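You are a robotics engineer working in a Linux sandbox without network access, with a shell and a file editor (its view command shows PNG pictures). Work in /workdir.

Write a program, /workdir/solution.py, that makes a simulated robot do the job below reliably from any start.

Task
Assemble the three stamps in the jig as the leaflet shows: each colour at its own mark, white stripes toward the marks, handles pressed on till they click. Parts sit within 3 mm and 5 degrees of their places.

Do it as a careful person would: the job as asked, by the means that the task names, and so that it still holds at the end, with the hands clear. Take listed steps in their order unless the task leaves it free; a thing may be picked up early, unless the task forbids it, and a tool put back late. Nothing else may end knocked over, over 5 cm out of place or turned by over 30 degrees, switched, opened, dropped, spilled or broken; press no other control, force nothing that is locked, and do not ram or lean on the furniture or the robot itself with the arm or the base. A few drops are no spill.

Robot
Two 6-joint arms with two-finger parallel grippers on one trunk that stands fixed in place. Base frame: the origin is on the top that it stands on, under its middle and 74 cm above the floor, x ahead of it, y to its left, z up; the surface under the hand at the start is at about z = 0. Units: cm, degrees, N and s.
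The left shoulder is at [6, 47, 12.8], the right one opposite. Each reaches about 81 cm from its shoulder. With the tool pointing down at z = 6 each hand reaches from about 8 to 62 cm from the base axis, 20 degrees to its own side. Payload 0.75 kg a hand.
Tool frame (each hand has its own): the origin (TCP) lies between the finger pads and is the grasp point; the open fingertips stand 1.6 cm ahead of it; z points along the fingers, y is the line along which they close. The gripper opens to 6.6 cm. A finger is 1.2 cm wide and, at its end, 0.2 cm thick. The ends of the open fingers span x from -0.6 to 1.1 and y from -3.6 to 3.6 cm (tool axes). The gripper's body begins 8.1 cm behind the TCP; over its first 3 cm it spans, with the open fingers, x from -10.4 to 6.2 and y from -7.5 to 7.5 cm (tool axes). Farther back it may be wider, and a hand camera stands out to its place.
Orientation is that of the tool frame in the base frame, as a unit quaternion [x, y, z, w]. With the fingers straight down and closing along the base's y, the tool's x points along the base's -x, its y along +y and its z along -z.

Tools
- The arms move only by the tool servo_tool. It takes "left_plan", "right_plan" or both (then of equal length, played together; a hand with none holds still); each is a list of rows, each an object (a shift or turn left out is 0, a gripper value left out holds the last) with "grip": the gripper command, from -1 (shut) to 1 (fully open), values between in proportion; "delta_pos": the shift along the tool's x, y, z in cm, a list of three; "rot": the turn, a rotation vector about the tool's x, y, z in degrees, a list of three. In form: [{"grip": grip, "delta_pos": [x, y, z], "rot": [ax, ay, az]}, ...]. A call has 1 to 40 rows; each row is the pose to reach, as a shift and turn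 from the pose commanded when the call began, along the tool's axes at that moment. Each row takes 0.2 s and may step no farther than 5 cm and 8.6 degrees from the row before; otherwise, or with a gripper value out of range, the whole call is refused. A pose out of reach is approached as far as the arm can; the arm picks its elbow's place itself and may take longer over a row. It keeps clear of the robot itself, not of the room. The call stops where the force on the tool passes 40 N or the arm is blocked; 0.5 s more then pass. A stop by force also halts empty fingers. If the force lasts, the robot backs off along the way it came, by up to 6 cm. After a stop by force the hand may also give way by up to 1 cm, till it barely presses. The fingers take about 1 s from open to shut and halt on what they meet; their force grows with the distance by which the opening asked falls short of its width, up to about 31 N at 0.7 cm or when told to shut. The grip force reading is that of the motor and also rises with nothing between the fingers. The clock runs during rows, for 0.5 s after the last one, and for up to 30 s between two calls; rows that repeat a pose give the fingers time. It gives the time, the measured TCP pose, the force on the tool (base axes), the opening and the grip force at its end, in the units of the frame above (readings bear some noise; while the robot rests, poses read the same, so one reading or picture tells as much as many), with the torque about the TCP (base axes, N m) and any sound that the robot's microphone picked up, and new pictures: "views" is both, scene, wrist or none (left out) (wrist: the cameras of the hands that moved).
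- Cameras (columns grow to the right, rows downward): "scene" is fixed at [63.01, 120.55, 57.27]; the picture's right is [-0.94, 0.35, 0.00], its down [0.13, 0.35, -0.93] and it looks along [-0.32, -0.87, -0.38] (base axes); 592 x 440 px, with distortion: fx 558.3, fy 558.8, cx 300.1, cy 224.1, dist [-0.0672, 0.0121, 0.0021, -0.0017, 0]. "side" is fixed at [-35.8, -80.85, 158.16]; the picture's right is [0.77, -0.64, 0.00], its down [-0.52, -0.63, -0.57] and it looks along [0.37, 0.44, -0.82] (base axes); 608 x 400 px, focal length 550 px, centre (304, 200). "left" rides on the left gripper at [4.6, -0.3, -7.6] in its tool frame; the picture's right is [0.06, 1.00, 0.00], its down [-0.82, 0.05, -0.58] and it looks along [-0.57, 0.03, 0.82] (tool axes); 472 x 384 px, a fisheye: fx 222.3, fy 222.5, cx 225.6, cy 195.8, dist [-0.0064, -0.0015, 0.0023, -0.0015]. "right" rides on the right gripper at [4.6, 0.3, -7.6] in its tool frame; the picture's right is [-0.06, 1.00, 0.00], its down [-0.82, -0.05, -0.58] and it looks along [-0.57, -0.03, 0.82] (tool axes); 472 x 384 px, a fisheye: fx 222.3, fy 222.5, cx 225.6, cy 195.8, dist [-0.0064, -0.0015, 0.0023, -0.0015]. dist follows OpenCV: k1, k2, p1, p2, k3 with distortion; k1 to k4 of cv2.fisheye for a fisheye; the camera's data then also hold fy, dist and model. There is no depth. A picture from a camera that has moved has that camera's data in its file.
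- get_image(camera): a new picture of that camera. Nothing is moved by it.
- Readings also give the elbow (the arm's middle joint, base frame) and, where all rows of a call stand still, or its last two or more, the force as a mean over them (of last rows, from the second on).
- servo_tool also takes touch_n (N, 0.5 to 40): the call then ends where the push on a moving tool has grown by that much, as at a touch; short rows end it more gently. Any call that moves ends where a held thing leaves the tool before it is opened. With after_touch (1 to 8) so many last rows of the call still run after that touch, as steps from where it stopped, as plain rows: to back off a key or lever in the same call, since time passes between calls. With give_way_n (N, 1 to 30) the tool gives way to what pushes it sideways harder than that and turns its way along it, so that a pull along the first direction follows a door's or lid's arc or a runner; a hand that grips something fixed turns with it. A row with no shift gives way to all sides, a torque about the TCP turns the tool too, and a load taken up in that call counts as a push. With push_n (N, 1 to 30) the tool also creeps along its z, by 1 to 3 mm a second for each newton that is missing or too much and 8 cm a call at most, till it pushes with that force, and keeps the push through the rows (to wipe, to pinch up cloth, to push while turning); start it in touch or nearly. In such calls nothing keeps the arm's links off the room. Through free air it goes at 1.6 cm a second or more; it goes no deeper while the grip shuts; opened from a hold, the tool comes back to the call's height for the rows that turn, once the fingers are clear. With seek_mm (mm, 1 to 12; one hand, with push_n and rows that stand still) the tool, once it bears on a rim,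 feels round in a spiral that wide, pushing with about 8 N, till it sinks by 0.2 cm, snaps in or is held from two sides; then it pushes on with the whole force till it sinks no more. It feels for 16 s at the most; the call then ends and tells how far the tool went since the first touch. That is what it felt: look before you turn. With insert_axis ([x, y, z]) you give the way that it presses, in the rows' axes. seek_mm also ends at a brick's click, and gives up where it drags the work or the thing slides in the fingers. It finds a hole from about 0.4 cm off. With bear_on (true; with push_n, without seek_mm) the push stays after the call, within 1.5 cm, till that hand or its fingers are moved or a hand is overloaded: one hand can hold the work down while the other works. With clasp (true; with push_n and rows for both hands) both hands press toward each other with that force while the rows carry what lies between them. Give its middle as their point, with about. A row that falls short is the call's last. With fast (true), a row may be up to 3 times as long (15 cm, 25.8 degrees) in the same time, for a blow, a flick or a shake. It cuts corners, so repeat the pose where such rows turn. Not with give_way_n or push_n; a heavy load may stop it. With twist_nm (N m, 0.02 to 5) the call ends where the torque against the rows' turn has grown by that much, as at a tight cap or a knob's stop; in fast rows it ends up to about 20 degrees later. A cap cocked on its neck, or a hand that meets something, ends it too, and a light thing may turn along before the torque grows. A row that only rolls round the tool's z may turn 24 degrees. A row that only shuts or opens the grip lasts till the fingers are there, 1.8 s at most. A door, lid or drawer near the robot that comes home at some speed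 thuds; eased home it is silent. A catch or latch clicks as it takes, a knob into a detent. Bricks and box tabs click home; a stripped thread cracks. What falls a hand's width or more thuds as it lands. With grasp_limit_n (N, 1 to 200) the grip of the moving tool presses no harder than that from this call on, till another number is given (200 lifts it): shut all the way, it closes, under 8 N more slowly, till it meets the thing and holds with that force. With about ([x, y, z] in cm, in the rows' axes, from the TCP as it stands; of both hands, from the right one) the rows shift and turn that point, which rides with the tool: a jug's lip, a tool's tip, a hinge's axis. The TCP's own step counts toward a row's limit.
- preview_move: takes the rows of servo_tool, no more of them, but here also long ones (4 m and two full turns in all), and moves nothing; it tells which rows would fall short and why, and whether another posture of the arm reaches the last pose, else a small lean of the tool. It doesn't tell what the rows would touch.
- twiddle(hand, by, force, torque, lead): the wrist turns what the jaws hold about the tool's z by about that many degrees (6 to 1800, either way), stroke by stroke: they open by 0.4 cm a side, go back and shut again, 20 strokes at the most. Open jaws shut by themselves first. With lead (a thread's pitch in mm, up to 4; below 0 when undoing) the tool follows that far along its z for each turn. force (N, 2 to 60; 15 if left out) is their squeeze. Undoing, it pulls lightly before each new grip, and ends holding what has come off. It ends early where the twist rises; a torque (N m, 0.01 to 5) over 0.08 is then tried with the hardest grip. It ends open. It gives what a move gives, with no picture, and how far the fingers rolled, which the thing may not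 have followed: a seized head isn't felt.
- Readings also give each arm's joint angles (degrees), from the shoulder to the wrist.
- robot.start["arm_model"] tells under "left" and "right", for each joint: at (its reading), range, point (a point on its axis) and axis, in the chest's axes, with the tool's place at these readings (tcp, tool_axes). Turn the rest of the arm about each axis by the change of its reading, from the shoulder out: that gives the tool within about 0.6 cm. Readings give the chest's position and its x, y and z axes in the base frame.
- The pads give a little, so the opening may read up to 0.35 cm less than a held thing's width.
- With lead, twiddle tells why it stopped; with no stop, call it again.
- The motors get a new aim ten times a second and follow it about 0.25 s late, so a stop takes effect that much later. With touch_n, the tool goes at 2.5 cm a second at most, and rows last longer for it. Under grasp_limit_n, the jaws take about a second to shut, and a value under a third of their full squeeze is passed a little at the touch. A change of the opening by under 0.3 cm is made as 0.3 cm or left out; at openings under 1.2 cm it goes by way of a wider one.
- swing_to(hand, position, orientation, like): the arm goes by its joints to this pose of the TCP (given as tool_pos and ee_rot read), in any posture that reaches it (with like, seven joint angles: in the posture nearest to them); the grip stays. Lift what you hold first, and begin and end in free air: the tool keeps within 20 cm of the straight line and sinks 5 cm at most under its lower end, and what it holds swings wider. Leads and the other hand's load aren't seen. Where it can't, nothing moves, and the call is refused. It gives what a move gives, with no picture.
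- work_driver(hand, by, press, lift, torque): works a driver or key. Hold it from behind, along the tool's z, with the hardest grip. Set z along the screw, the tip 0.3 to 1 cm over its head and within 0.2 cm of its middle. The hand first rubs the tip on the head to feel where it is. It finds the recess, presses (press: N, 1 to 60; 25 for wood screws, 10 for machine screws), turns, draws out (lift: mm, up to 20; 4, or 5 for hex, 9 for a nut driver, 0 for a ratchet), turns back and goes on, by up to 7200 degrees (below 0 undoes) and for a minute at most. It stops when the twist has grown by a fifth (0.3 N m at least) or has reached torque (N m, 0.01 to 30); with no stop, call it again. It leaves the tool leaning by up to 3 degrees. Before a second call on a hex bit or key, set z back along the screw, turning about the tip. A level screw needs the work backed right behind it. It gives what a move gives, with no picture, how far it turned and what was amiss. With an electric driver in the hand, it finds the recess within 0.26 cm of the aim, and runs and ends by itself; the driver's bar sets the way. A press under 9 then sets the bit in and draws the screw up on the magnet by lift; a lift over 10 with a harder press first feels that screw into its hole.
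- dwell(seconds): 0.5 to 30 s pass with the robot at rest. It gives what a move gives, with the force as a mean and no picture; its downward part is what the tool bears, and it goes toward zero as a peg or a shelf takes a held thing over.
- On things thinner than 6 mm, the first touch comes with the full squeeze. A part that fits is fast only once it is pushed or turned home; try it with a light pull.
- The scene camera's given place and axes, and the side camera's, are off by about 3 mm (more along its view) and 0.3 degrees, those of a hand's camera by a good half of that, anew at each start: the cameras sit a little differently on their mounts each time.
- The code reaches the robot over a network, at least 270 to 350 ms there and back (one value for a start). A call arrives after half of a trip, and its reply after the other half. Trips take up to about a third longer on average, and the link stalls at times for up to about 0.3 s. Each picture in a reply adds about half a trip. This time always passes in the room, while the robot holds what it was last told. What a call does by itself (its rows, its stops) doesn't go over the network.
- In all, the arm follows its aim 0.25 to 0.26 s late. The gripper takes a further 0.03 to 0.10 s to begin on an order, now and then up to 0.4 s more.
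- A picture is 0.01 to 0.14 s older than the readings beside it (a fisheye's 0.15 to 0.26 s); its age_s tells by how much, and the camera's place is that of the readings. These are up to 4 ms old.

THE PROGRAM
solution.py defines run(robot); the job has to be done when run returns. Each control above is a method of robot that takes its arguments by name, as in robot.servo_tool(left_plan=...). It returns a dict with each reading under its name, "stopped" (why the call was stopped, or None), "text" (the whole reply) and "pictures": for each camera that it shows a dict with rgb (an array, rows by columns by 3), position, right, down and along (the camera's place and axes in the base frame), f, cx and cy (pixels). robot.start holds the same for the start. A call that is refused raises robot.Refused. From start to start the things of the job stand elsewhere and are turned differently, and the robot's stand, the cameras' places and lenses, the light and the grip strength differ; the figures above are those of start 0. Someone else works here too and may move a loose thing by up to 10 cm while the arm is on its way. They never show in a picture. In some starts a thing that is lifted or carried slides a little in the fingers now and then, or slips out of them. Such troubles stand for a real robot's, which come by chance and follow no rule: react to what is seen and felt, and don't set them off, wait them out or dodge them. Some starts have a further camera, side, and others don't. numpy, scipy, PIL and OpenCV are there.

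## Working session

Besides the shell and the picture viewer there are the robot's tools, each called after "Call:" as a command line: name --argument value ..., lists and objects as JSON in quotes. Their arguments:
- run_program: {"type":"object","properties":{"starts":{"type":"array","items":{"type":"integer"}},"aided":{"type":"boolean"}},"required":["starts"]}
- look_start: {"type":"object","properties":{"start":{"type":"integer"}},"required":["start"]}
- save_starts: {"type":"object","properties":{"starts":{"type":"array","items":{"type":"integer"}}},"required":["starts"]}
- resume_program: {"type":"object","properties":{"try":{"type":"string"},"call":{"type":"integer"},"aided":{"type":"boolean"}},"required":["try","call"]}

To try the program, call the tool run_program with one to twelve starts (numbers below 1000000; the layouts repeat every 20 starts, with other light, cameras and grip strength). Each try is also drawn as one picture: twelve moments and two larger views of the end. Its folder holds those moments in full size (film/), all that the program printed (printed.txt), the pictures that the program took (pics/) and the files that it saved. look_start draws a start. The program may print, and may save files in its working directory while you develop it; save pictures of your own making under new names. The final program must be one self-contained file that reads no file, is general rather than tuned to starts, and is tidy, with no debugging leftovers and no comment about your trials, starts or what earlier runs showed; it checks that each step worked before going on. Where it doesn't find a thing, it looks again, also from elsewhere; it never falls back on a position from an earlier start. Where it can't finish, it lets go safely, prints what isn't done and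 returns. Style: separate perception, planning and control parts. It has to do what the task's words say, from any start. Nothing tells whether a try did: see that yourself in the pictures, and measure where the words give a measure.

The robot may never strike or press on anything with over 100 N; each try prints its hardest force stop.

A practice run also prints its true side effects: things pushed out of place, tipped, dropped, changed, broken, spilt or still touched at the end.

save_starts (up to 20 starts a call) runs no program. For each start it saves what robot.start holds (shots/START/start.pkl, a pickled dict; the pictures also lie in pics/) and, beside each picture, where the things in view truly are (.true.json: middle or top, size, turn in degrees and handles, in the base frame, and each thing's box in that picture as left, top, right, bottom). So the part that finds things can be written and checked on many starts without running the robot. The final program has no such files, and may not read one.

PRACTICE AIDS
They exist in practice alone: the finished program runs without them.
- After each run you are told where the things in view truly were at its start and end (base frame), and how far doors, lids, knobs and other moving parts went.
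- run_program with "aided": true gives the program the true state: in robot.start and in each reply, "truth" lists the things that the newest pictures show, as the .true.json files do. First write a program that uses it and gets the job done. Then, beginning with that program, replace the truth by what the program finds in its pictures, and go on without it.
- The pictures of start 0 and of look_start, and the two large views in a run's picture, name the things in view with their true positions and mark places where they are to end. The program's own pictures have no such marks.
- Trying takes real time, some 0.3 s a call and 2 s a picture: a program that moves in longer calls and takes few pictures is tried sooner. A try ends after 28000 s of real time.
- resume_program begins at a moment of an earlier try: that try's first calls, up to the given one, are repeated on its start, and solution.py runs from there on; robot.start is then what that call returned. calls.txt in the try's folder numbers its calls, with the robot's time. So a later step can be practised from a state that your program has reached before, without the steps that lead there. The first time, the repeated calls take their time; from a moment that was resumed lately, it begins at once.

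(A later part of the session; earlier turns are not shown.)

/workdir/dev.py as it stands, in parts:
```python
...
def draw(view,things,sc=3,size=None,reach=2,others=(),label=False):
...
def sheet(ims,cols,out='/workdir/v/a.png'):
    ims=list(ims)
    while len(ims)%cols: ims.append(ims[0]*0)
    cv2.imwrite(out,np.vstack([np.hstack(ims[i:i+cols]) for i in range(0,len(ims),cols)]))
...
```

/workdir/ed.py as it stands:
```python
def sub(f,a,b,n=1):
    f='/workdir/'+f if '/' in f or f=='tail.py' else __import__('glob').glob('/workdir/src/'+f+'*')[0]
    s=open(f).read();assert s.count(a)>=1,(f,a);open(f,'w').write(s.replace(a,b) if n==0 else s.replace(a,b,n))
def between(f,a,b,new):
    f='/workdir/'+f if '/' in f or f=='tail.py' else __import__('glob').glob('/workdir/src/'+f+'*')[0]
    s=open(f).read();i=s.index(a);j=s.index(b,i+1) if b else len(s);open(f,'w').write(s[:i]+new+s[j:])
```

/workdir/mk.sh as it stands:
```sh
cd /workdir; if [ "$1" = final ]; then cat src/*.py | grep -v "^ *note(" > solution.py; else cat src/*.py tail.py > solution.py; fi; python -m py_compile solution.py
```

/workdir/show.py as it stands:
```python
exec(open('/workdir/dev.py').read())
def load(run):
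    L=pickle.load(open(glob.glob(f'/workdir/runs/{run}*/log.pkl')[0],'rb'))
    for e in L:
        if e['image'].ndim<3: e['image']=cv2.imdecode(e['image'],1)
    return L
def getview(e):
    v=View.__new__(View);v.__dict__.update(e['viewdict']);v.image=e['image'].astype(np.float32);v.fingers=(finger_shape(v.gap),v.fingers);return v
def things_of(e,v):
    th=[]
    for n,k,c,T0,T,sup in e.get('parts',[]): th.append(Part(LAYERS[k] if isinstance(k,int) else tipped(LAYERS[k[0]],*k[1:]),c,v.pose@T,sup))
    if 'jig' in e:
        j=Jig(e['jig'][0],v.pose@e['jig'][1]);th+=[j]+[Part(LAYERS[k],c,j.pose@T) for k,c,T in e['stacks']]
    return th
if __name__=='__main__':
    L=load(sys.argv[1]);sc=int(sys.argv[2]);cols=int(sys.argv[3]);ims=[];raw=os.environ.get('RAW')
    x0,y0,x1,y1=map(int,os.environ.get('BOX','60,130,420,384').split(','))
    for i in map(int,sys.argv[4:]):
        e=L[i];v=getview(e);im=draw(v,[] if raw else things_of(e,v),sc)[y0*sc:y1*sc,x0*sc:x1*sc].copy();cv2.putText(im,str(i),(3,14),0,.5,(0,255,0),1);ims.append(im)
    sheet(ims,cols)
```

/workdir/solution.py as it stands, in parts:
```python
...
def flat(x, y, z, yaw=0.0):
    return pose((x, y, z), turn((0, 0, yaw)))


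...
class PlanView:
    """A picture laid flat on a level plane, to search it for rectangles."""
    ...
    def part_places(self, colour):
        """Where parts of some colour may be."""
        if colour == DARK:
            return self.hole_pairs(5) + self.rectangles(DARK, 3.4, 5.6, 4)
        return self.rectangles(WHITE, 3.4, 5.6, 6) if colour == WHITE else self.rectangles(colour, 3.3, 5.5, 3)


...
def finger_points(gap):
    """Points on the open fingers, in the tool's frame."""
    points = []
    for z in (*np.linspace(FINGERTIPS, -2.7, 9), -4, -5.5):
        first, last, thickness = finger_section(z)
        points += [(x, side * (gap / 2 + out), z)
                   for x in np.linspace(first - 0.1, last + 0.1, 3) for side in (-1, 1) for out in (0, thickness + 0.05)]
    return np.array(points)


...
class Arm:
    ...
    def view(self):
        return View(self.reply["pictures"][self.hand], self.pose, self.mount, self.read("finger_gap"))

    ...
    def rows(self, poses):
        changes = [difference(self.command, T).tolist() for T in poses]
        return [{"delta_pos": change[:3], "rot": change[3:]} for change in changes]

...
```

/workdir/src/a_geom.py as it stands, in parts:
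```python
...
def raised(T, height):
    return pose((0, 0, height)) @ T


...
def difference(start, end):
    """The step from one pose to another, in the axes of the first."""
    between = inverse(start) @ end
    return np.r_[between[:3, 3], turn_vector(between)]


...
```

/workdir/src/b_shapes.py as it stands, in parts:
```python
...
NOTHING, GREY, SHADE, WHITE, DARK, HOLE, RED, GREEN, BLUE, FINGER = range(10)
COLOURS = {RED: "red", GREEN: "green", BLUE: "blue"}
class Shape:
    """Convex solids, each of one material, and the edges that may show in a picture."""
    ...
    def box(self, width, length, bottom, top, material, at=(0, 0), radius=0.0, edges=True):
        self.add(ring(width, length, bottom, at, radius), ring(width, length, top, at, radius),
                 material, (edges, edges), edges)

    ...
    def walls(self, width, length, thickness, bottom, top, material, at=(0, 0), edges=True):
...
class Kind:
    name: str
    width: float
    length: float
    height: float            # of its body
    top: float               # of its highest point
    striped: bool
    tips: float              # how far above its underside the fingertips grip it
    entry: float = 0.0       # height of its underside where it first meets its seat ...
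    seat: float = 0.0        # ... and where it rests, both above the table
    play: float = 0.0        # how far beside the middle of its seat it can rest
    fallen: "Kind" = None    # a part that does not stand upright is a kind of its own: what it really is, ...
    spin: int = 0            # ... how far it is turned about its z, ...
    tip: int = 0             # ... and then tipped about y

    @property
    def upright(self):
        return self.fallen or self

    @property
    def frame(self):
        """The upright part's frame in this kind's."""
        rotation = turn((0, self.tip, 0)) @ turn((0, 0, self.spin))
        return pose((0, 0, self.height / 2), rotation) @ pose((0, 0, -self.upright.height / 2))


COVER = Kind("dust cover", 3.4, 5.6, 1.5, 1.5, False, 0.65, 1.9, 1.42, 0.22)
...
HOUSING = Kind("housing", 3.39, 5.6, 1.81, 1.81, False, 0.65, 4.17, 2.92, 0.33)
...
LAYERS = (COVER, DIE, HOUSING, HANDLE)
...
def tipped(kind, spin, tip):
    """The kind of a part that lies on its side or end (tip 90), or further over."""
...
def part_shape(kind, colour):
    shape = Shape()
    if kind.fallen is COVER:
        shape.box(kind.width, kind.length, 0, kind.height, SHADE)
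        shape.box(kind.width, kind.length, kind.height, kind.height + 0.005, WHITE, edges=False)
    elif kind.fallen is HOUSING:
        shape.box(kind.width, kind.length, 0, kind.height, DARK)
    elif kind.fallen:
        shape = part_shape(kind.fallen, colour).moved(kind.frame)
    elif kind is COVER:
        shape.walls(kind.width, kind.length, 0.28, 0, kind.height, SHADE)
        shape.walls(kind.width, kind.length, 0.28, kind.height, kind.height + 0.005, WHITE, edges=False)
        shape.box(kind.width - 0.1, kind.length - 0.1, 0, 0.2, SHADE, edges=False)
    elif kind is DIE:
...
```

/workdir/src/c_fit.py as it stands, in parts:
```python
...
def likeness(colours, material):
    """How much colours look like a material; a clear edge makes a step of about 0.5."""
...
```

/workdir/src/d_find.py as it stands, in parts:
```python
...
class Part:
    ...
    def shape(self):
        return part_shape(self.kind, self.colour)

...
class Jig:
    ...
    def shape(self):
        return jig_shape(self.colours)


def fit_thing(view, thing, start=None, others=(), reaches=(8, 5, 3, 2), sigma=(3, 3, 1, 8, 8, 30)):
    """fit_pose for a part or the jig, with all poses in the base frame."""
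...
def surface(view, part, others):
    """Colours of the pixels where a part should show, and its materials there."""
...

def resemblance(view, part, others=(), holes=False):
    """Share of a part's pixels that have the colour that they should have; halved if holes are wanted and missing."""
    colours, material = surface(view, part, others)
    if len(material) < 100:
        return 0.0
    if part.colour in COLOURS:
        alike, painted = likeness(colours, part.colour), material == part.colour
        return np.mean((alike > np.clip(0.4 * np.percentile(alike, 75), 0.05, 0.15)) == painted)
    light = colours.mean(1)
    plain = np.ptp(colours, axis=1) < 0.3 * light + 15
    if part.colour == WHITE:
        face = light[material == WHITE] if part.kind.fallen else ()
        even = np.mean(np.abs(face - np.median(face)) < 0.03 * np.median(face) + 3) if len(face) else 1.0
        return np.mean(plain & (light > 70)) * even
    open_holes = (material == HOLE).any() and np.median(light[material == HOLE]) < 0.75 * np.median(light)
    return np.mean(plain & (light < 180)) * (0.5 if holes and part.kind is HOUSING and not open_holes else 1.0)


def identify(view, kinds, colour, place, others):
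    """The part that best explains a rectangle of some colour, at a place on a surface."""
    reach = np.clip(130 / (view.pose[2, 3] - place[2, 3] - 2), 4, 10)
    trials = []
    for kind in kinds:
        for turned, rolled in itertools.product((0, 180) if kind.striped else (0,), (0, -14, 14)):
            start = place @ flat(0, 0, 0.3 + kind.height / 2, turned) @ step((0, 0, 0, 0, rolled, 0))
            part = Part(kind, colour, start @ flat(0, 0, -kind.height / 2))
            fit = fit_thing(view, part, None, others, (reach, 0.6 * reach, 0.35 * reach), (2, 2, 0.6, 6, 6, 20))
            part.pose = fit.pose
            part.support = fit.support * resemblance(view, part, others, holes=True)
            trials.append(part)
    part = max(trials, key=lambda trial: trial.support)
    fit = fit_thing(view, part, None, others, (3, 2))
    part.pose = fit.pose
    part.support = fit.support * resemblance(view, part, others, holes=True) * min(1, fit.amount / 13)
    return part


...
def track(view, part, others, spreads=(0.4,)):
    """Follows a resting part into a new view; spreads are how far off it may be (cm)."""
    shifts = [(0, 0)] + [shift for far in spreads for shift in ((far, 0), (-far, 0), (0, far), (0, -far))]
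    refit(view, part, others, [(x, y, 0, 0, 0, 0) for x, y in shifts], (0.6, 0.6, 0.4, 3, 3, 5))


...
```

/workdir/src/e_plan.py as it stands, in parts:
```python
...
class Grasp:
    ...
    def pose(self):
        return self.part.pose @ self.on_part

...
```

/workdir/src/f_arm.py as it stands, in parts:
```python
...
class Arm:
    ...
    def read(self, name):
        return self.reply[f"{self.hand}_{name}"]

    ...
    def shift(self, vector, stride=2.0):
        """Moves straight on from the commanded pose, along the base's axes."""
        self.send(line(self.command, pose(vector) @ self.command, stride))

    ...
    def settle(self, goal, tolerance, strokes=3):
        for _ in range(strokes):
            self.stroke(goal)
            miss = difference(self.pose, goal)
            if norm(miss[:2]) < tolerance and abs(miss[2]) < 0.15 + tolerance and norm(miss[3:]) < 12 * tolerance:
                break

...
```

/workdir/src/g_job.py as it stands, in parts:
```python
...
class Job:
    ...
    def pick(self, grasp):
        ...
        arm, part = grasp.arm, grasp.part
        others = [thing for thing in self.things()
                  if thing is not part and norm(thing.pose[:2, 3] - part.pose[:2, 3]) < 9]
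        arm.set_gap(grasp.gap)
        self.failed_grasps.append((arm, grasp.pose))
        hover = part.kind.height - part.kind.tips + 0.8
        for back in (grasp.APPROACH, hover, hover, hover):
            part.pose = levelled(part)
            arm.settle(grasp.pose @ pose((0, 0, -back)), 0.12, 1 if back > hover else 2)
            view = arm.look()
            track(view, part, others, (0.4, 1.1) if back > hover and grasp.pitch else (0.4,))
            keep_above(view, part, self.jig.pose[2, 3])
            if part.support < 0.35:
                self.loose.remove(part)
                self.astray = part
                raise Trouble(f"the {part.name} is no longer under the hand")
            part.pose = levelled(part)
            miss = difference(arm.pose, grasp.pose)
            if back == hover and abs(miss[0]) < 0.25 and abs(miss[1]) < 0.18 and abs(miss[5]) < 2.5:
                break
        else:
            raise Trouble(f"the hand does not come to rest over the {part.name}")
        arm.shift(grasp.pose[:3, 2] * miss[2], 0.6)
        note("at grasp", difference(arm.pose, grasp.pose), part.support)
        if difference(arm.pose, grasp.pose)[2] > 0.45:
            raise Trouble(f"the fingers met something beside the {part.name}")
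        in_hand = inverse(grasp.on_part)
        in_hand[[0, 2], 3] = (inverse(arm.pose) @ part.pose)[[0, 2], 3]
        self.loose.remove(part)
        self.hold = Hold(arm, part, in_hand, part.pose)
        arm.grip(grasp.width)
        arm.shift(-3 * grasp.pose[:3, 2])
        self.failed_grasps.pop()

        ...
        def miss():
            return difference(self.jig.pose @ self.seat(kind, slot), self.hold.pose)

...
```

View /workdir/v/a.png

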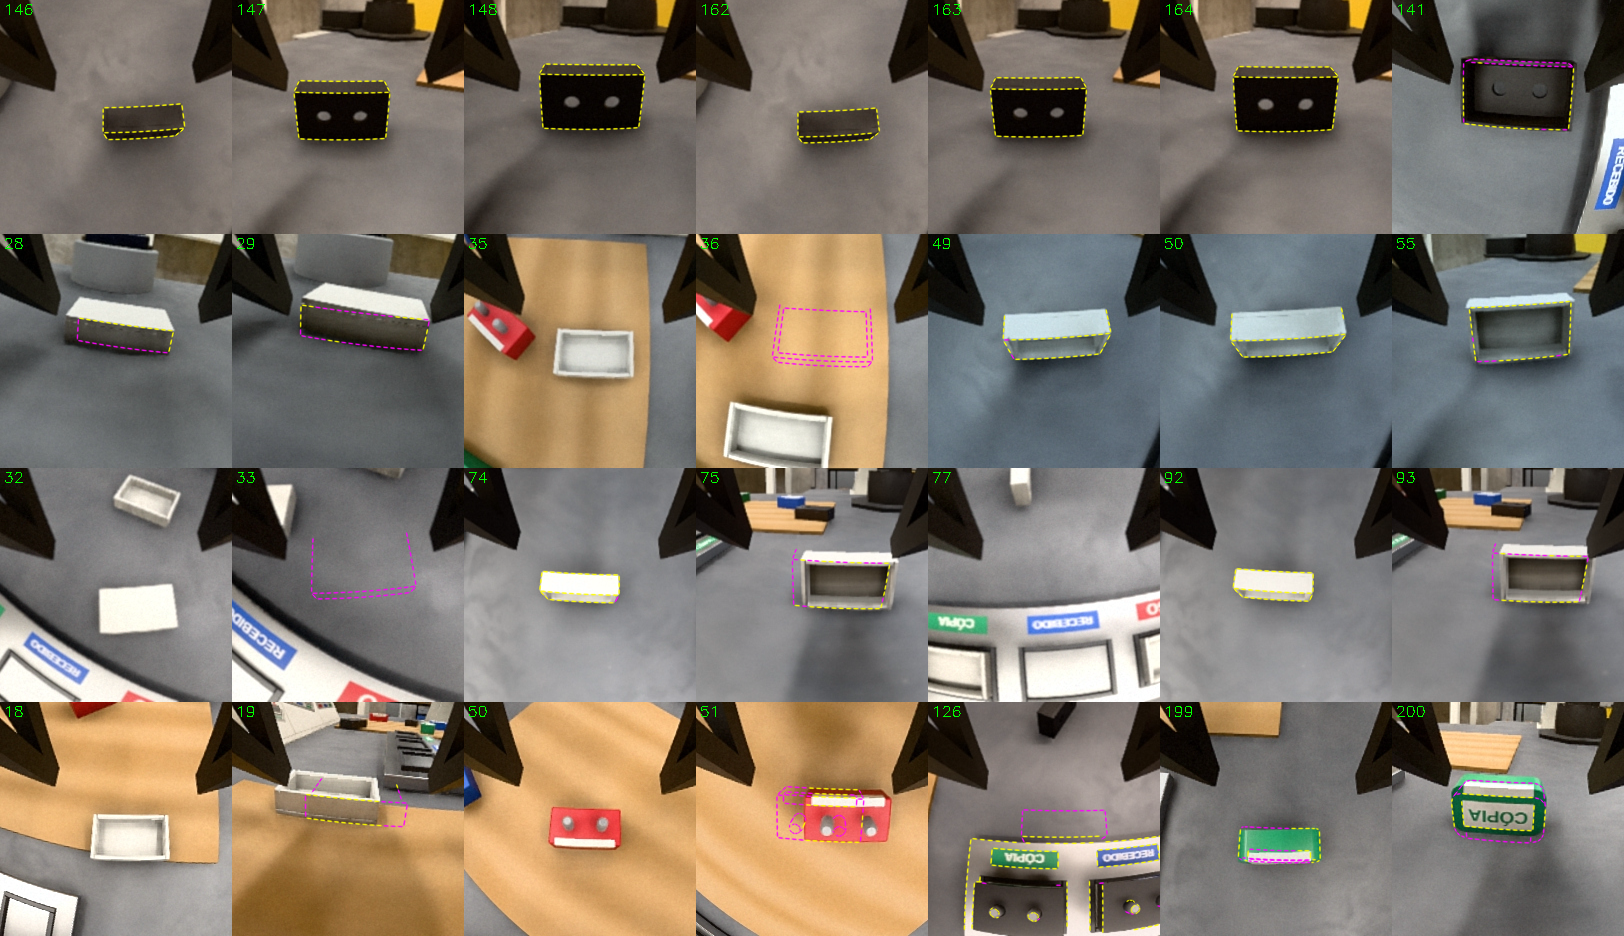

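```bash
cd /workdir && grep -E " p(146|147|148|149|162|163|164|165) " runs/032_start206/notes.txt | cut -c1-190; grep -E " p(53|54|55|56) " runs/032_start210/notes.txt | cut -c1-190; cat > t_dbg.py <<'E'
exec(open('/workdir/show.py').read().split("if __name__")[0])
import multiprocessing as mp
cases=[]
for run in('032_start210','032_start206','032_start202','032_start204'):
    L=load(run)
    for i,e in enumerate(L):
        for n,k,c,T0,T,sup in e.get('parts',[]):
            if k[0]==0 and k[2]==0 and sup>.5: cases.append((n+('_seat' if n=='track' and 'jig' in e else ''),e,c,T,COVER))
def mk(t):
    kind=COVER;shape=Shape()
    shape.walls(kind.width, kind.length, 0.28, 0, kind.height, SHADE)
    shape.walls(kind.width, kind.length, 0.28, kind.height, kind.height + t, WHITE, edges=False)
    shape.box(kind.width - 0.1, kind.length - 0.1, 0, 0.2, SHADE, edges=False);return shape
def work(a):
    global part_shape
    out={}
    for n,e,c,T,k in cases:
        v=getview(e);S=mk(a);part_shape=lambda kind,c:S
        p=Part(k,c,v.pose@T);oth=[Jig(e['jig'][0],v.pose@e['jig'][1])] if 'jig' in e else []
        f=fit_thing(v,p,None,oth,(3,2,2),(.3,.3,.3,1,1,2));d=difference(p.pose,f.pose);p.pose=f.pose
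        s=np.sign(T[1,0])*np.array([1,1,0,1,1,0])+[0,0,1,0,0,1]
        out.setdefault(n,[]).append([f.support,f.amount,*(d*s)[:3],(d*s)[4]])
    return a,out
with mp.Pool(2) as P:
    for a,out in P.map(work,[.005,.0005]):
        for n,x in out.items(): print(a,n,len(x),np.mean(x,0),np.std(x,0))
E
OMP_NUM_THREADS=1 python t_dbg.py
```

```text
c582 p146       TRUTH [[stamp hou [17.60 4.10 1.70] -149.00 90]]
c582 p146 scan [[fallen housing 0 90 [17.51 4.46 1.55] -61.36 0.98]]
c582 p146 take fallen housing 2 right 2 True 0.78 o/p/s 0 -45 1.50 [17.50 4.45 -0.15] 0.36
c585 p147       TRUTH [[stamp hou [17.60 4.10 1.70] -149.00 90]]
c588 p148       TRUTH [[stamp hou [17.60 4.10 1.70] -149.00 90]]
c589 p148 at grasp [-0.34 -0.47 0.05 0.64 -0.38 -0.25] 0.99
c590 p148 TROUBLE the fingers shut to 0.0 cm on a part of 5.6 cm [17.08 2.59 2.52]
c595 p149       TRUTH [[stamp hou [17.90 6.60 1.70] -121.00 90]]
c595 p149 scan [[fallen housing 0 90 [17.92 6.86 1.53] 146.14 0.82]]
c675 p162       TRUTH [[stamp hou [17.50 3.90 1.70] -149.00 90]]
c675 p162 scan [[fallen housing 0 90 [17.46 4.22 1.55] -61.54 0.98]]
c675 p162 take fallen housing 2 right 2 True 2.78 o/p/s 0 -45 1.50 [17.45 4.21 -0.15] 0.46
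c678 p163       TRUTH [[stamp hou [17.50 3.90 1.70] -149.00 90]]
c680 p164       TRUTH [[stamp hou [17.50 3.90 1.70] -149.00 90]]
c681 p164 at grasp [-0.47 -0.40 -0.12 0.10 -0.37 -0.93] 0.99
c682 p164 TROUBLE the fingers shut to 0.0 cm on a part of 5.6 cm [17.11 2.44 2.37]
c687 p165       TRUTH [[stamp hou [17.90 6.40 1.70] -120.00 90]]
c687 p165 scan [[fallen housing 0 90 [17.93 6.71 1.49] 146.93 0.82]]
c202 p53       TRUTH [[dust cove [20.60 1.10 1.70] -147.00 90]]
c204 p54       TRUTH [[dust cove [20.60 1.10 1.70] -147.00 90]]
c206 p55       TRUTH [[dust cove [20.60 1.10 1.70] -147.00 90]]
c207 p55 at grasp [-0.55 -0.59 -0.04 -1.10 -0.09 -1.91] 0.52
c208 p55 TROUBLE the fingers shut to 0.19 cm on a part of 5.6 cm [20.48 -0.06 2.58]
c213 p56       TRUTH [[dust cove [19.80 2.60 0.80] -141.00 0]]
c213 p56 scan [[dust cover 0 0 [19.77 2.41 1.00] 128.41 0.92]]
0.005 track 39 [ 0.85 40.5   0.   -0.   -0.    0.02] [0.04 3.38 0.   0.   0.01 0.12]
0.005 track_held 72 [ 0.8  25.1  -0.01  0.03  0.04 -0.28] [0.04 3.64 0.02 0.03 0.04 0.35]
0.005 track_seat 11 [ 0.92 22.53  0.    0.02 -0.05  0.05] [0.02 3.5  0.01 0.02 0.06 0.09]
0.0005 track 39 [ 0.87 53.85 -0.    0.   -0.    0.04] [0.04 4.48 0.01 0.01 0.02 0.19]
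0.0005 track_held 72 [ 0.6  35.34  0.    0.01 -0.   -0.11] [0.1  9.51 0.02 0.03 0.06 0.38]
0.0005 track_seat 11 [ 0.92 22.53  0.    0.02 -0.05  0.05] [0.02 3.5  0.01 0.02 0.06 0.09]
```

```bash
cd /workdir && python - <<'E'
from ed import *
sub('b','''kind.height, kind.height + 0.005, WHITE, edges=False)
    elif kind.fallen is HOUSING''','''kind.height, kind.height + 0.0005, WHITE, edges=False)
    elif kind.fallen is HOUSING''')
sub('e','''    @property
    def approach(self):
        return self.pose @ pose((0, 0, -self.APPROACH))
''','''    @property
    def approach(self):
        return self.above(self.APPROACH)

    def above(self, height):
        """A pose of the tool on its way down to the part."""
        return self.part.pose @ raised(self.on_part, height)

    def height_of(self, T):
        return (T[:3, 3] - self.pose[:3, 3]) @ self.part.pose[:3, 2]
''')
sub('g','arm.settle(grasp.pose @ pose((0, 0, -back)), 0.12','arm.settle(grasp.above(back), 0.12')
sub('g','(0.4, 1.1) if back > hover','(0.4, 1.1, 1.8) if back > hover')
sub('g','''            miss = difference(arm.pose, grasp.pose)
''','''            miss = difference(arm.pose, grasp.above(grasp.height_of(arm.pose)))
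''')
sub('g','arm.shift(grasp.pose[:3, 2] * miss[2], 0.6)','arm.shift(-grasp.height_of(arm.pose) * part.pose[:3, 2], 0.6)')
sub('g','if difference(arm.pose, grasp.pose)[2] > 0.45:','if grasp.height_of(arm.pose) > 0.45:')
sub('g','arm.shift(-3 * grasp.pose[:3, 2])','arm.shift(3 * part.pose[:3, 2])')
E
cat > t_dbg.py <<'E'
exec(open('/workdir/show.py').read().split("if __name__")[0])
ims=[]
for run,idx in(('032_start210',(28,29,50,55)),('032_start204',(75,93))):
    L=load(run)
    for i in idx:
        e=L[i];v=getview(e);n,k,c,T0,T,sup=e['parts'][0];p=Part(tipped(LAYERS[k[0]],*k[1:]),c,v.pose@T0)
        track(v,p,[],(.4,1.1,1.8));print(run,i,k,sup,p.support,resemblance(v,p),p.pose[:3,3]);ims.append(draw(v,[p],2,(200,130)))
sheet(ims,3)
E
python t_dbg.py;  OMP_NUM_THREADS=1 python t_roll.py 4 16 | grep -c OK
```

```text
032_start210 28 (0, 0, 180) 0.3670965874425567 0.43877623713688124 0.516512102653835 [14.73  1.04  1.08]
032_start210 29 (0, 0, 180) 0.11866551066719616 0.4008675895700106 0.5219105084523439 [11.24  1.32  0.43]
032_start210 50 (0, 0, 90) 0.34251585404797086 0.33220429305028454 0.34194528875379937 [20.72  0.91 -0.01]
032_start210 55 (0, 0, 90) 0.5176909314657931 0.4389950584974204 0.5332327044025158 [20.23  1.58 -0.13]
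032_start204 75 (0, 0, 90) 0.2555832897349856 0.4505617462768725 0.6037578925928441 [15.03 -6.59 -0.92]
032_start204 93 (0, 0, 90) 0.2188919233451736 0.4315808670354266 0.5696878307373864 [15.05 -6.61 -0.89]
15
```

View /workdir/v/a.png

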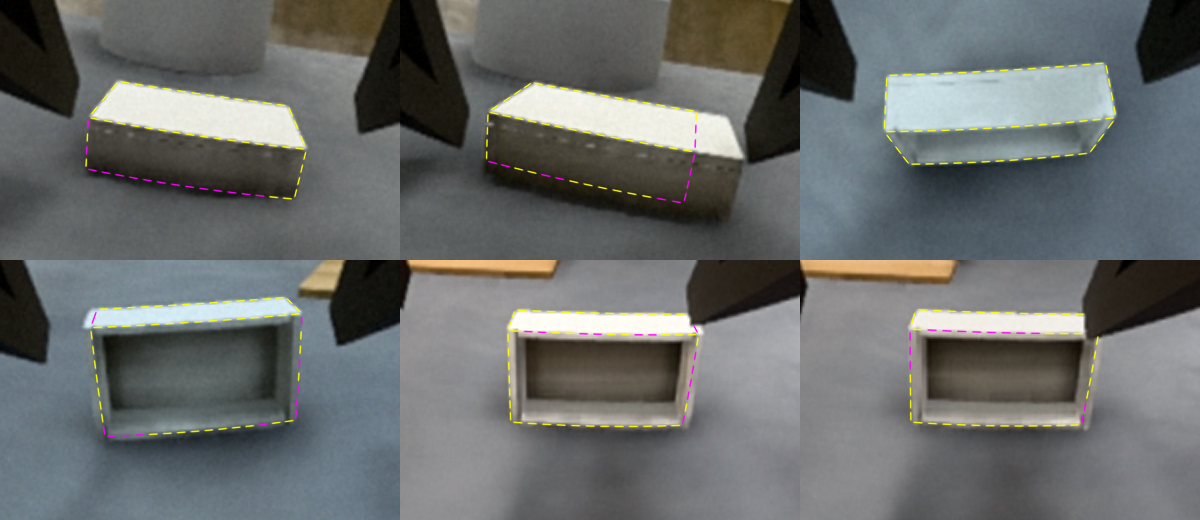

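```bash
cd /workdir && python - <<'E'
from ed import *
between('d','def resemblance(','def identify(','''def resemblance(view, part, others=(), strict=False):
    """Share of a part's pixels that have the colour that they should have.

    If strict, it is less where a housing's holes are missing, or a fallen cover's face is not even."""
    colours, material = surface(view, part, others)
    if len(material) < 100:
        return 0.0
    if part.colour in COLOURS:
        alike, painted = likeness(colours, part.colour), material == part.colour
        return np.mean((alike > np.clip(0.4 * np.percentile(alike, 75), 0.05, 0.15)) == painted)
    light = colours.mean(1)
    plain = np.ptp(colours, axis=1) < 0.3 * light + 15
    if part.kind.fallen is COVER and (material == WHITE).any():
        face = light[material == WHITE]
        even = np.abs(face - np.median(face)) < (0.03 if strict else 0.2) * np.median(face) + 3
        return np.mean(plain & ((light > 70) | (not strict))) * np.mean(even & (face > 70))
    if part.colour == WHITE:
        return np.mean(plain & (light > 70))
    open_holes = (material == HOLE).any() and np.median(light[material == HOLE]) < 0.75 * np.median(light)
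    return np.mean(plain & (light < 180)) * (0.5 if strict and part.kind is HOUSING and not open_holes else 1.0)


''')
sub('d','holes=True','strict=True',0)
E
python t_dbg.py; OMP_NUM_THREADS=1 python t_roll.py 4 16 | grep -v OK | cut -c1-250;  time OMP_NUM_THREADS=1 timeout 500 python t_fal2.py f 032_start204 | cut -c1-200 | tail -30
```

```text
032_start210 28 (0, 0, 180) 0.3670965874425567 0.8227559663070296 0.968503937007874 [14.73  1.04  1.08]
032_start210 29 (0, 0, 180) 0.11866551066719616 0.8173263909720894 0.9534883720930233 [13.42  1.72  1.  ]
032_start210 50 (0, 0, 90) 0.34251585404797086 0.9656071451328272 0.993920972644377 [20.72  0.91 -0.01]
032_start210 55 (0, 0, 90) 0.5176909314657931 0.8305737550667942 0.9935064935064936 [20.05  1.49 -0.13]
032_start204 75 (0, 0, 90) 0.2555832897349856 0.7319110900766501 0.9807692307692307 [15.03 -6.59 -0.92]
032_start204 93 (0, 0, 90) 0.2188919233451736 0.753607955410319 0.9947643979057592 [15.05 -6.61 -0.89]
dus 0/90 (42 3 y115) NOGRASP FAIL 0.2s
032_start204 (13, 16) dust cover 180 16 [('fallen dust cover', 0, 180, np.float64(0.89), 57, 12)] [np.float64(0.56)] []
032_start204 (79, 15) dust cover 90 11 [('fallen dust cover', 0, 90, np.float64(0.84), 89, 1)] [] []
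032_start204 (87, 16) dust cover 90 28 [('fallen dust cover', 0, 90, np.float64(0.88), 90, 2)] [np.float64(0.57)] []
3 cases 0 upright
real	0m11.657s
user	0m21.389s
sys	0m0.517s
```

```bash
cd /workdir && sh mk.sh final && awk 'length>120 {print FILENAME":"FNR": "$0}' solution.py; python -m pyflakes solution.py 2>&1 | head; wc -l solution.py
```

```text
solution.py:716:         places += [flat(x, y, level - 0.3, yaw) for x, y, yaw in PlanView(view, level + kind.height).part_places(colour)]
solution.py:944:                    for x in np.linspace(first - 0.1, last + 0.1, 3) for side in (-1, 1) for out in (0, thickness + 0.05)]
solution.py:1092:                 return joints if np.all(np.abs(joints - self.limits.mean(0)) < np.ptp(self.limits, axis=0) / 2 - spare) else None
solution.py:1232:         return "fall short" not in self.robot.preview_move(**{f"{self.hand}_plan": self.rows([halfway, *poses])})["text"]
solution.py:1611:             here = [option for option in options if option.arm is arm and abs(difference(view.tool, option.lookout)[5]) < 25]
python3.13: No module named pyflakes
1916 solution.py
```

```bash
cd /workdir && python - <<'E'
from ed import *
sub('d','''        places += [flat(x, y, level - 0.3, yaw) for x, y, yaw in PlanView(view, level + kind.height).part_places(colour)]
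''','''        plan = PlanView(view, level + kind.height)
        places += [flat(x, y, level - 0.3, yaw) for x, y, yaw in plan.part_places(colour)]
''')
sub('e','''        points += [(x, side * (gap / 2 + out), z)
                   for x in np.linspace(first - 0.1, last + 0.1, 3) for side in (-1, 1) for out in (0, thickness + 0.05)]
''','''        points += [(x, side * (gap / 2 + out), z) for x in np.linspace(first - 0.1, last + 0.1, 3)
                   for side in (-1, 1) for out in (0, thickness + 0.05)]
''')
sub('f','''                return joints if np.all(np.abs(joints - self.limits.mean(0)) < np.ptp(self.limits, axis=0) / 2 - spare) else None
''','''                inside = np.all((joints > self.limits[0] + spare) & (joints < self.limits[1] - spare))
                return joints if inside else None
''')
sub('f','''        return "fall short" not in self.robot.preview_move(**{f"{self.hand}_plan": self.rows([halfway, *poses])})["text"]
''','''        preview = self.robot.preview_move(**{f"{self.hand}_plan": self.rows([halfway, *poses])})
        return "fall short" not in preview["text"]
''')
sub('g','''            here = [option for option in options if option.arm is arm and abs(difference(view.tool, option.lookout)[5]) < 25]
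''','''            here = [option for option in options
                    if option.arm is arm and abs(difference(view.tool, option.lookout)[5]) < 25]
''')
E
sh mk.sh final; awk 'length>120' solution.py; cat t_plan.py | head -30; OMP_NUM_THREADS=1 python t_plan.py 0 3 5 8 13 17 | cut -c1-220 | tail -30
```

```text
exec(open('/workdir/dev.py').read())
import json
class R: pass
for s in map(int,sys.argv[1:]):
    r=R();r.start=pickle.load(open(f'shots/{s}/start.pkl','rb'));arms=[Arm(r,'left'),Arm(r,'right')];T={}
    for f in glob.glob(f'shots/{s}/**/*.true.json',recursive=True):
        d=json.load(open(f));d=d['things'] if isinstance(d,dict) else d
        for t in d: t['centre']=t.get('centre') or t.get('middle');T[t['name'],tuple(t['centre'])]=t
    parts=true_parts(T.values());j=[t for t in T.values() if 'jig' in t['name']][0];jig=Jig((RED,GREEN,BLUE),flat(*j['centre'][:2],0))
    out=[];t0=time.time()
    for p in parts:
        if p.tilt>4:
            sg=1 if p.pose[0,3]>35 else -1;p.pose=pose(p.middle,turn((0,sg*p.tilt,0)))@pose(-p.middle)@p.pose
        g=next(plan_grasps(p,jig.pose,arms,jig,[jig]+parts,[]),None)
        if g is None: out.append(f'{p.name} NONE');continue
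        if g.cost>4.2 or g.pitch or g.offset:
            pl=plan_stopover(g.arm,arms,p.kind,inverse(g.on_part),[jig]+[q for q in parts if q is not p])
            out.append('%s (%.0f %.0f) q%d o%.1f p%d s%.1f c%.1f foot %.1f -> %s'%(p.kind.name[:3],*p.pose[:2,3],g.quarter,g.offset,g.pitch,g.slack,g.cost,g.room_at_foot,pl is not None and '%.0f %.0f y%.0f t%.0f'%(*pl[:2,3],yaw_of(pl),tilt_of(pl))))
    print(s,len(parts),'%.1fs'%(time.time()-t0),*['\n   '+o for o in out])
0 12 1.1s
3 12 1.2s
5 12 1.4s 
   han (51 -36) q1 o0.0 p30 s1.5 c5.0 foot 28.6 -> 21 0 y30 t0
8 12 1.4s 
   dus (50 44) q3 o0.0 p15 s1.5 c4.3 foot 27.6 -> 21 0 y0 t0 
   die (19 44) q2 o0.7 p30 s1.5 c16.2 foot -0.5 -> 21 0 y-60 t0
13 12 1.4s 
   han (19 -41) q3 o-1.2 p-30 s0.8 c9.4 foot 0.3 -> 21 -2 y30 t0
17 12 1.4s 
   die (50 27) q2 o0.0 p30 s1.5 c4.7 foot 31.3 -> 21 0 y-60 t0 
   han (21 -47) q3 o0.0 p15 s1.5 c4.5 foot 0.7 -> 21 0 y0 t0
```

```bash
cd /workdir && rm -rf src_v4 && cp -r src src_v4 && sh mk.sh && grep -c "_DROP=0.0" solution.py
```

```text
1
```

Call:
run_program --starts '[265,268,273,277,270,271,272,274,275,276,278,279]'

```text
start 265: the simulator could not run this start; take another

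start 268: the simulator could not run this start; take another

start 273: the simulator could not run this start; take another

start 277: the program ran to its end; ended at 1508 s after 615 calls; force stops 0; side effects: none; picture: runs/033_start277/film.png
truly, at the start (base frame, cm): dust cover middle [6.9, 25.4, 0.8], turned 112.0 degrees; red die holder middle [33.5, 29.2, 2.7], turned 151.0 degrees; stamp housing middle [23.6, -29.8, 1.5], turned 77.0 degrees; dust cover middle [25.6, 13.9, 1.2], turned -104.0 degrees; blue die holder middle [50.8, 26.8, 2.5], turned -74.0 degrees; stamp housing middle [38.0, -34.2, 1.5], turned -121.0 degrees; dust cover middle [51.0, 39.1, 1.2], turned -127.0 degrees; green die holder middle [25.5, 32.5, 2.7], turned -90.0 degrees; stamp housing middle [31.0, -37.9, 1.5], turned -179.0 degrees; red stamp handle middle [47.6, -38.2, 1.7], turned 170.0 degrees; blue stamp handle middle [20.3, -47.2, 1.4], turned -7.0 degrees; green stamp handle middle [32.8, -44.6, 1.7], turned 116.0 degrees; cover board middle [35.0, 27.5, 0.3], turned -90.0 degrees; printed yellow t-shirt middle [32.1, 51.3, 3.2], its own corners (two of the hem, then the upper outer ends) [[32.5, 43.4, 0.1], [31.7, 50.6, 0.1], [41.9, 56.2, 0.1], [24.4, 45.8, 0.1]], the middle of its top edge [34.3, 59.7, 0.5], 20% lying open; handle board middle [35.0, -33.5, 0.3], turned -90.0 degrees; box of eyelets middle [64.0, -95.0, 22.0], turned -179.0 degrees
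truly, at the end (base frame, cm): dust cover middle [34.7, 5.3, 2.2], turned 90.0 degrees; red die holder middle [34.7, 5.3, 3.7], turned -90.0 degrees; stamp housing middle [34.7, -11.3, 3.8], turned -90.0 degrees; dust cover middle [34.7, -3.1, 2.2], turned -90.0 degrees; blue die holder middle [34.7, -3.1, 3.7], turned -90.0 degrees; stamp housing middle [34.6, -3.1, 3.8], turned 90.0 degrees; dust cover middle [34.7, -11.3, 2.2], turned 90.0 degrees; green die holder middle [34.7, -11.3, 3.7], turned -90.0 degrees; stamp housing middle [34.7, 5.3, 3.8], turned -90.0 degrees; red stamp handle middle [34.7, 5.3, 5.8], turned -89.0 degrees; blue stamp handle middle [34.7, -3.1, 5.8], turned -91.0 degrees; green stamp handle middle [34.7, -11.3, 5.8], turned -90.0 degrees; cover board middle [35.0, 27.5, 0.3], turned -90.0 degrees; handle board middle [35.0, -33.5, 0.3], turned -90.0 degrees; printed yellow t-shirt middle [32.1, 51.3, 3.2], its own corners (two of the hem, then the upper outer ends) [[32.5, 43.4, 0.1], [31.7, 50.6, 0.1], [41.9, 56.2, 0.1], [24.4, 45.8, 0.1]], the middle of its top edge [34.3, 59.7, 0.5], 20% lying open; stamp jig middle [34.0, -3.0, 1.0], turned -90.0 degrees
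The green stamp is done. The blue stamp is done. The red stamp is done. 0 troubles
calls 615 pics 156 cpu 142

start 270: the program ran to its end; ended at 1375 s after 584 calls; force stops 0; side effects: none; picture: runs/033_start270/film.png
truly, at the start (base frame, cm): dust cover middle [17.2, 28.2, 1.1], turned 138.0 degrees; red die holder middle [39.5, 27.0, 2.7], turned -120.0 degrees; stamp housing middle [25.3, -25.7, 1.5], turned -68.0 degrees; dust cover middle [30.2, 14.7, 1.3], turned 77.0 degrees; blue die holder middle [51.2, 33.4, 2.5], turned 119.0 degrees; stamp housing middle [35.2, -27.2, 1.5], turned 85.0 degrees; dust cover middle [38.3, 19.4, 1.4], turned -87.0 degrees; green die holder middle [26.7, 27.7, 2.7], turned -105.0 degrees; stamp housing middle [48.4, -33.0, 1.5], turned -149.0 degrees; red stamp handle middle [37.3, -41.0, 1.7], turned 39.0 degrees; blue stamp handle middle [20.4, -36.2, 1.7], turned 164.0 degrees; green stamp handle middle [35.0, -34.4, 1.7], turned -11.0 degrees; stamp jig middle [34.0, -3.0, 1.0], turned -90.0 degrees; cover board middle [35.0, 27.5, 0.3], turned -90.0 degrees; stamp leaflet middle [61.7, -2.2, 13.3], turned -89.0 degrees; handle board middle [33.3, -33.7, 0.3], turned -87.0 degrees
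truly, at the end (base frame, cm): dust cover middle [34.7, 5.3, 2.2], turned 90.0 degrees; red die holder middle [34.8, 5.3, 3.7], turned -90.0 degrees; stamp housing middle [34.7, -11.3, 3.8], turned 91.0 degrees; dust cover middle [34.7, -3.1, 2.2], turned 90.0 degrees; blue die holder middle [34.8, -3.1, 3.7], turned -90.0 degrees; stamp housing middle [34.8, -3.1, 3.8], turned -90.0 degrees; dust cover middle [34.7, -11.3, 2.2], turned 90.0 degrees; green die holder middle [34.7, -11.3, 3.7], turned -90.0 degrees; stamp housing middle [34.7, 5.3, 3.8], turned 90.0 degrees; red stamp handle middle [34.8, 5.3, 5.8], turned -90.0 degrees; blue stamp handle middle [34.8, -3.1, 5.8], turned -91.0 degrees; green stamp handle middle [34.7, -11.3, 5.8], turned -91.0 degrees; cover board middle [35.0, 27.5, 0.3], turned -90.0 degrees; handle board middle [33.3, -33.7, 0.3], turned -87.0 degrees; printed yellow t-shirt middle [32.1, 51.3, 3.2], its own corners (two of the hem, then the upper outer ends) [[32.5, 43.4, 0.1], [31.7, 50.6, 0.1], [41.9, 56.2, 0.1], [24.4, 45.8, 0.1]], the middle of its top edge [34.3, 59.7, 0.5], 20% lying open; stamp jig middle [34.0, -3.0, 1.0], turned -90.0 degrees
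The green stamp is done. The blue stamp is done. The red stamp is done. 1 troubles
calls 584 pics 153 cpu 138

start 271: the program ran to its end; ended at 1596 s after 668 calls; force stops 1, the hardest at 40 N; side effects: none; picture: runs/033_start271/film.png
truly, at the start (base frame, cm): dust cover middle [13.8, 17.3, 0.8], turned -112.0 degrees; red die holder middle [48.0, 24.1, 2.7], turned -69.0 degrees; stamp housing middle [23.3, -32.8, 1.5], turned -95.0 degrees; dust cover middle [34.1, 16.7, 1.4], turned -81.0 degrees; blue die holder middle [42.2, 38.1, 2.7], turned 162.0 degrees; stamp housing middle [34.4, -20.4, 1.4], turned 7.0 degrees; dust cover middle [40.4, 24.3, 1.4], turned -32.0 degrees; green die holder middle [17.5, 25.6, 2.4], turned 31.0 degrees; stamp housing middle [43.1, -45.8, 1.5], turned 3.0 degrees; red stamp handle middle [49.3, -36.3, 1.7], turned -1.0 degrees; blue stamp handle middle [21.0, -45.9, 1.7], turned 36.0 degrees; green stamp handle middle [32.2, -27.9, 1.7], turned 121.0 degrees; cover board middle [35.0, 27.5, 0.3], turned -90.0 degrees; stamp jig middle [34.0, -3.0, 1.0], turned -90.0 degrees; handle board middle [35.0, -33.5, 0.3], turned -90.0 degrees; stamp leaflet middle [61.4, -3.6, 13.3], turned -91.0 degrees
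truly, at the end (base frame, cm): dust cover middle [34.7, 5.3, 2.2], turned 90.0 degrees; red die holder middle [34.7, 5.3, 3.7], turned -90.0 degrees; stamp housing middle [34.6, -11.3, 3.8], turned 90.0 degrees; dust cover middle [34.7, -11.3, 2.2], turned 90.0 degrees; blue die holder middle [34.8, -2.9, 3.7], turned -90.0 degrees; stamp housing middle [34.7, 5.4, 3.8], turned 91.0 degrees; dust cover middle [34.8, -2.9, 2.2], turned 90.0 degrees; green die holder middle [34.7, -11.3, 3.7], turned -90.0 degrees; stamp housing middle [34.8, -2.9, 3.8], turned 91.0 degrees; red stamp handle middle [34.7, 5.3, 5.8], turned -90.0 degrees; blue stamp handle middle [34.8, -2.9, 5.8], turned -90.0 degrees; green stamp handle middle [34.7, -11.3, 5.8], turned -90.0 degrees; cover board middle [35.0, 27.5, 0.3], turned -90.0 degrees; handle board middle [35.0, -33.5, 0.3], turned -90.0 degrees; printed yellow t-shirt middle [32.1, 51.3, 3.2], its own corners (two of the hem, then the upper outer ends) [[32.5, 43.4, 0.1], [31.7, 50.6, 0.1], [41.9, 56.2, 0.1], [24.4, 45.8, 0.1]], the middle of its top edge [34.3, 59.7, 0.5], 20% lying open; stamp jig middle [34.0, -3.0, 1.0], turned -90.0 degrees
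The green stamp is done. The blue stamp is done. The red stamp is done. 1 troubles
calls 668 pics 174 cpu 147

start 272: the simulator could not run this start; take another

start 274: the program ran to its end; ended at 1490 s after 627 calls; force stops 0; side effects: none; picture: runs/033_start274/film.png
truly, at the start (base frame, cm): dust cover middle [17.4, 17.7, 1.1], turned 162.0 degrees; red die holder middle [29.9, 36.5, 2.7], turned -72.0 degrees; stamp housing middle [13.0, -23.7, 0.9], turned -6.0 degrees; dust cover middle [40.1, 30.9, 1.4], turned 144.0 degrees; blue die holder middle [41.7, 20.3, 2.7], turned -24.0 degrees; stamp housing middle [29.6, -20.4, 1.4], turned -62.0 degrees; dust cover middle [50.4, 37.2, 1.2], turned -87.0 degrees; green die holder middle [24.5, 25.9, 2.7], turned 127.0 degrees; stamp housing middle [49.5, -37.8, 1.5], turned 117.0 degrees; red stamp handle middle [46.3, -47.0, 1.6], turned 137.0 degrees; blue stamp handle middle [23.4, -42.6, 1.7], turned 177.0 degrees; green stamp handle middle [39.3, -33.7, 1.7], turned 6.0 degrees; stamp jig middle [34.0, -3.0, 1.0], turned -90.0 degrees; stamp leaflet middle [61.0, -3.0, 13.3], turned -90.0 degrees; cover board middle [34.6, 27.7, 0.3], turned -91.0 degrees; handle board middle [35.0, -33.5, 0.3], turned -90.0 degrees
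truly, at the end (base frame, cm): dust cover middle [34.7, 5.3, 2.2], turned 90.0 degrees; red die holder middle [34.7, 5.3, 3.7], turned -90.0 degrees; stamp housing middle [34.7, -11.3, 3.8], turned -90.0 degrees; dust cover middle [34.7, -3.1, 2.2], turned -90.0 degrees; blue die holder middle [34.7, -3.1, 3.7], turned -90.0 degrees; stamp housing middle [34.7, -3.1, 3.8], turned -91.0 degrees; dust cover middle [34.7, -11.3, 2.2], turned 90.0 degrees; green die holder middle [34.8, -11.3, 3.7], turned -90.0 degrees; stamp housing middle [34.7, 5.3, 3.8], turned -90.0 degrees; red stamp handle middle [34.7, 5.3, 5.8], turned -90.0 degrees; blue stamp handle middle [34.7, -3.1, 5.8], turned -90.0 degrees; green stamp handle middle [34.8, -11.3, 5.8], turned -90.0 degrees; cover board middle [34.6, 27.7, 0.3], turned -91.0 degrees; handle board middle [35.0, -33.5, 0.3], turned -90.0 degrees; printed yellow t-shirt middle [32.1, 51.3, 3.2], its own corners (two of the hem, then the upper outer ends) [[32.5, 43.4, 0.1], [31.7, 50.6, 0.1], [41.9, 56.2, 0.1], [24.4, 45.8, 0.1]], the middle of its top edge [34.3, 59.7, 0.5], 20% lying open; stamp jig middle [34.0, -3.0, 1.0], turned -90.0 degrees
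The green stamp is done. The blue stamp is done. The red stamp is done. 0 troubles
calls 627 pics 162 cpu 139

start 275: the program ran to its end; ended at 1458 s after 612 calls; force stops 0; side effects: none; picture: runs/033_start275/film.png
truly, at the start (base frame, cm): dust cover middle [10.6, 17.0, 0.8], turned 52.0 degrees; red die holder middle [30.8, 29.8, 2.7], turned 85.0 degrees; stamp housing middle [19.4, -32.0, 1.4], turned 35.0 degrees; dust cover middle [40.3, 32.9, 1.4], turned -153.0 degrees; blue die holder middle [49.6, 40.9, 2.5], turned -149.0 degrees; stamp housing middle [38.6, -27.3, 1.5], turned 83.0 degrees; dust cover middle [47.9, 30.1, 1.4], turned -19.0 degrees; green die holder middle [25.1, 29.5, 2.7], turned 120.0 degrees; stamp housing middle [51.0, -41.3, 1.4], turned 165.0 degrees; red stamp handle middle [44.6, -35.6, 1.7], turned -90.0 degrees; blue stamp handle middle [25.7, -40.5, 1.7], turned -176.0 degrees; green stamp handle middle [33.3, -46.7, 1.6], turned -22.0 degrees; stamp jig middle [34.0, -3.0, 1.0], turned -90.0 degrees; cover board middle [35.0, 27.5, 0.3], turned -90.0 degrees; stamp leaflet middle [61.0, -3.0, 13.3], turned -90.0 degrees; printed yellow t-shirt middle [32.1, 51.3, 3.2], its own corners (two of the hem, then the upper outer ends) [[32.5, 43.4, 0.1], [31.7, 50.6, 0.1], [41.9, 56.2, 0.1], [24.4, 45.8, 0.1]], the middle of its top edge [34.3, 59.7, 0.5], 20% lying open
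truly, at the end (base frame, cm): dust cover middle [34.7, 5.3, 2.2], turned -90.0 degrees; red die holder middle [34.7, 5.3, 3.7], turned -90.0 degrees; stamp housing middle [34.6, 5.3, 3.8], turned 90.0 degrees; dust cover middle [34.7, -3.1, 2.2], turned -90.0 degrees; blue die holder middle [34.7, -3.1, 3.7], turned -90.0 degrees; stamp housing middle [34.6, -11.3, 3.8], turned -90.0 degrees; dust cover middle [34.7, -11.3, 2.2], turned -90.0 degrees; green die holder middle [34.7, -11.3, 3.7], turned -90.0 degrees; stamp housing middle [34.7, -3.1, 3.8], turned -90.0 degrees; red stamp handle middle [34.7, 5.3, 5.8], turned -90.0 degrees; blue stamp handle middle [34.7, -3.1, 5.8], turned -90.0 degrees; green stamp handle middle [34.7, -11.3, 5.8], turned -90.0 degrees; cover board middle [35.0, 27.5, 0.3], turned -90.0 degrees; handle board middle [35.0, -33.5, 0.3], turned -90.0 degrees; printed yellow t-shirt middle [32.1, 51.3, 3.2], its own corners (two of the hem, then the upper outer ends) [[32.5, 43.4, 0.1], [31.7, 50.6, 0.1], [41.9, 56.2, 0.1], [24.4, 45.8, 0.1]], the middle of its top edge [34.3, 59.7, 0.5], 20% lying open; stamp jig middle [34.0, -3.0, 1.0], turned -90.0 degrees
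The green stamp is done. The blue stamp is done. The red stamp is done. 2 troubles
calls 612 pics 155 cpu 148

start 276: the simulator could not run this start; take another

start 278: the simulator could not run this start; take another

start 279: the program ran to its end; ended at 1475 s after 610 calls; force stops 0; side effects: none; picture: runs/033_start279/film.png
truly, at the start (base frame, cm): dust cover middle [20.9, 18.4, 1.4], turned -32.0 degrees; red die holder middle [38.5, 33.7, 2.7], turned 83.0 degrees; stamp housing middle [26.4, -23.6, 1.5], turned -47.0 degrees; dust cover middle [47.5, 38.8, 1.4], turned -53.0 degrees; blue die holder middle [37.4, 15.2, 2.7], turned 4.0 degrees; stamp housing middle [44.5, -24.1, 1.5], turned 106.0 degrees; dust cover middle [46.6, 24.8, 1.4], turned -172.0 degrees; green die holder middle [18.8, 34.9, 2.4], turned -78.0 degrees; stamp housing middle [38.8, -29.7, 1.5], turned -77.0 degrees; red stamp handle middle [42.0, -42.5, 1.7], turned 39.0 degrees; blue stamp handle middle [23.7, -45.6, 1.7], turned 107.0 degrees; green stamp handle middle [31.5, -37.3, 1.7], turned 89.0 degrees; stamp jig middle [34.0, -3.0, 1.0], turned -90.0 degrees; stamp leaflet middle [61.0, -3.0, 13.3], turned -90.0 degrees; cover board middle [35.0, 27.5, 0.3], turned -90.0 degrees; handle board middle [33.8, -33.8, 0.3], turned -89.0 degrees
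truly, at the end (base frame, cm): dust cover middle [34.7, 5.3, 2.2], turned -90.0 degrees; red die holder middle [34.8, 5.3, 3.7], turned -90.0 degrees; stamp housing middle [34.7, -11.3, 3.8], turned -91.0 degrees; dust cover middle [34.7, -3.1, 2.2], turned 90.0 degrees; blue die holder middle [34.7, -3.1, 3.7], turned -90.0 degrees; stamp housing middle [34.7, 5.3, 3.8], turned -90.0 degrees; dust cover middle [34.7, -11.3, 2.2], turned 90.0 degrees; green die holder middle [34.8, -11.3, 3.7], turned -90.0 degrees; stamp housing middle [34.7, -3.1, 3.8], turned 90.0 degrees; red stamp handle middle [34.8, 5.3, 5.8], turned -90.0 degrees; blue stamp handle middle [34.7, -3.1, 5.8], turned -90.0 degrees; green stamp handle middle [34.8, -11.3, 5.8], turned -90.0 degrees; handle board middle [33.8, -33.8, 0.3], turned -89.0 degrees; cover board middle [35.0, 27.5, 0.3], turned -90.0 degrees; printed yellow t-shirt middle [32.1, 51.3, 3.2], its own corners (two of the hem, then the upper outer ends) [[32.5, 43.4, 0.1], [31.7, 50.6, 0.1], [41.9, 56.2, 0.1], [24.4, 45.8, 0.1]], the middle of its top edge [34.3, 59.7, 0.5], 20% lying open; stamp jig middle [34.0, -3.0, 1.0], turned -90.0 degrees
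The green stamp is done. The blue stamp is done. The red stamp is done. 1 troubles
calls 610 pics 157 cpu 144
```

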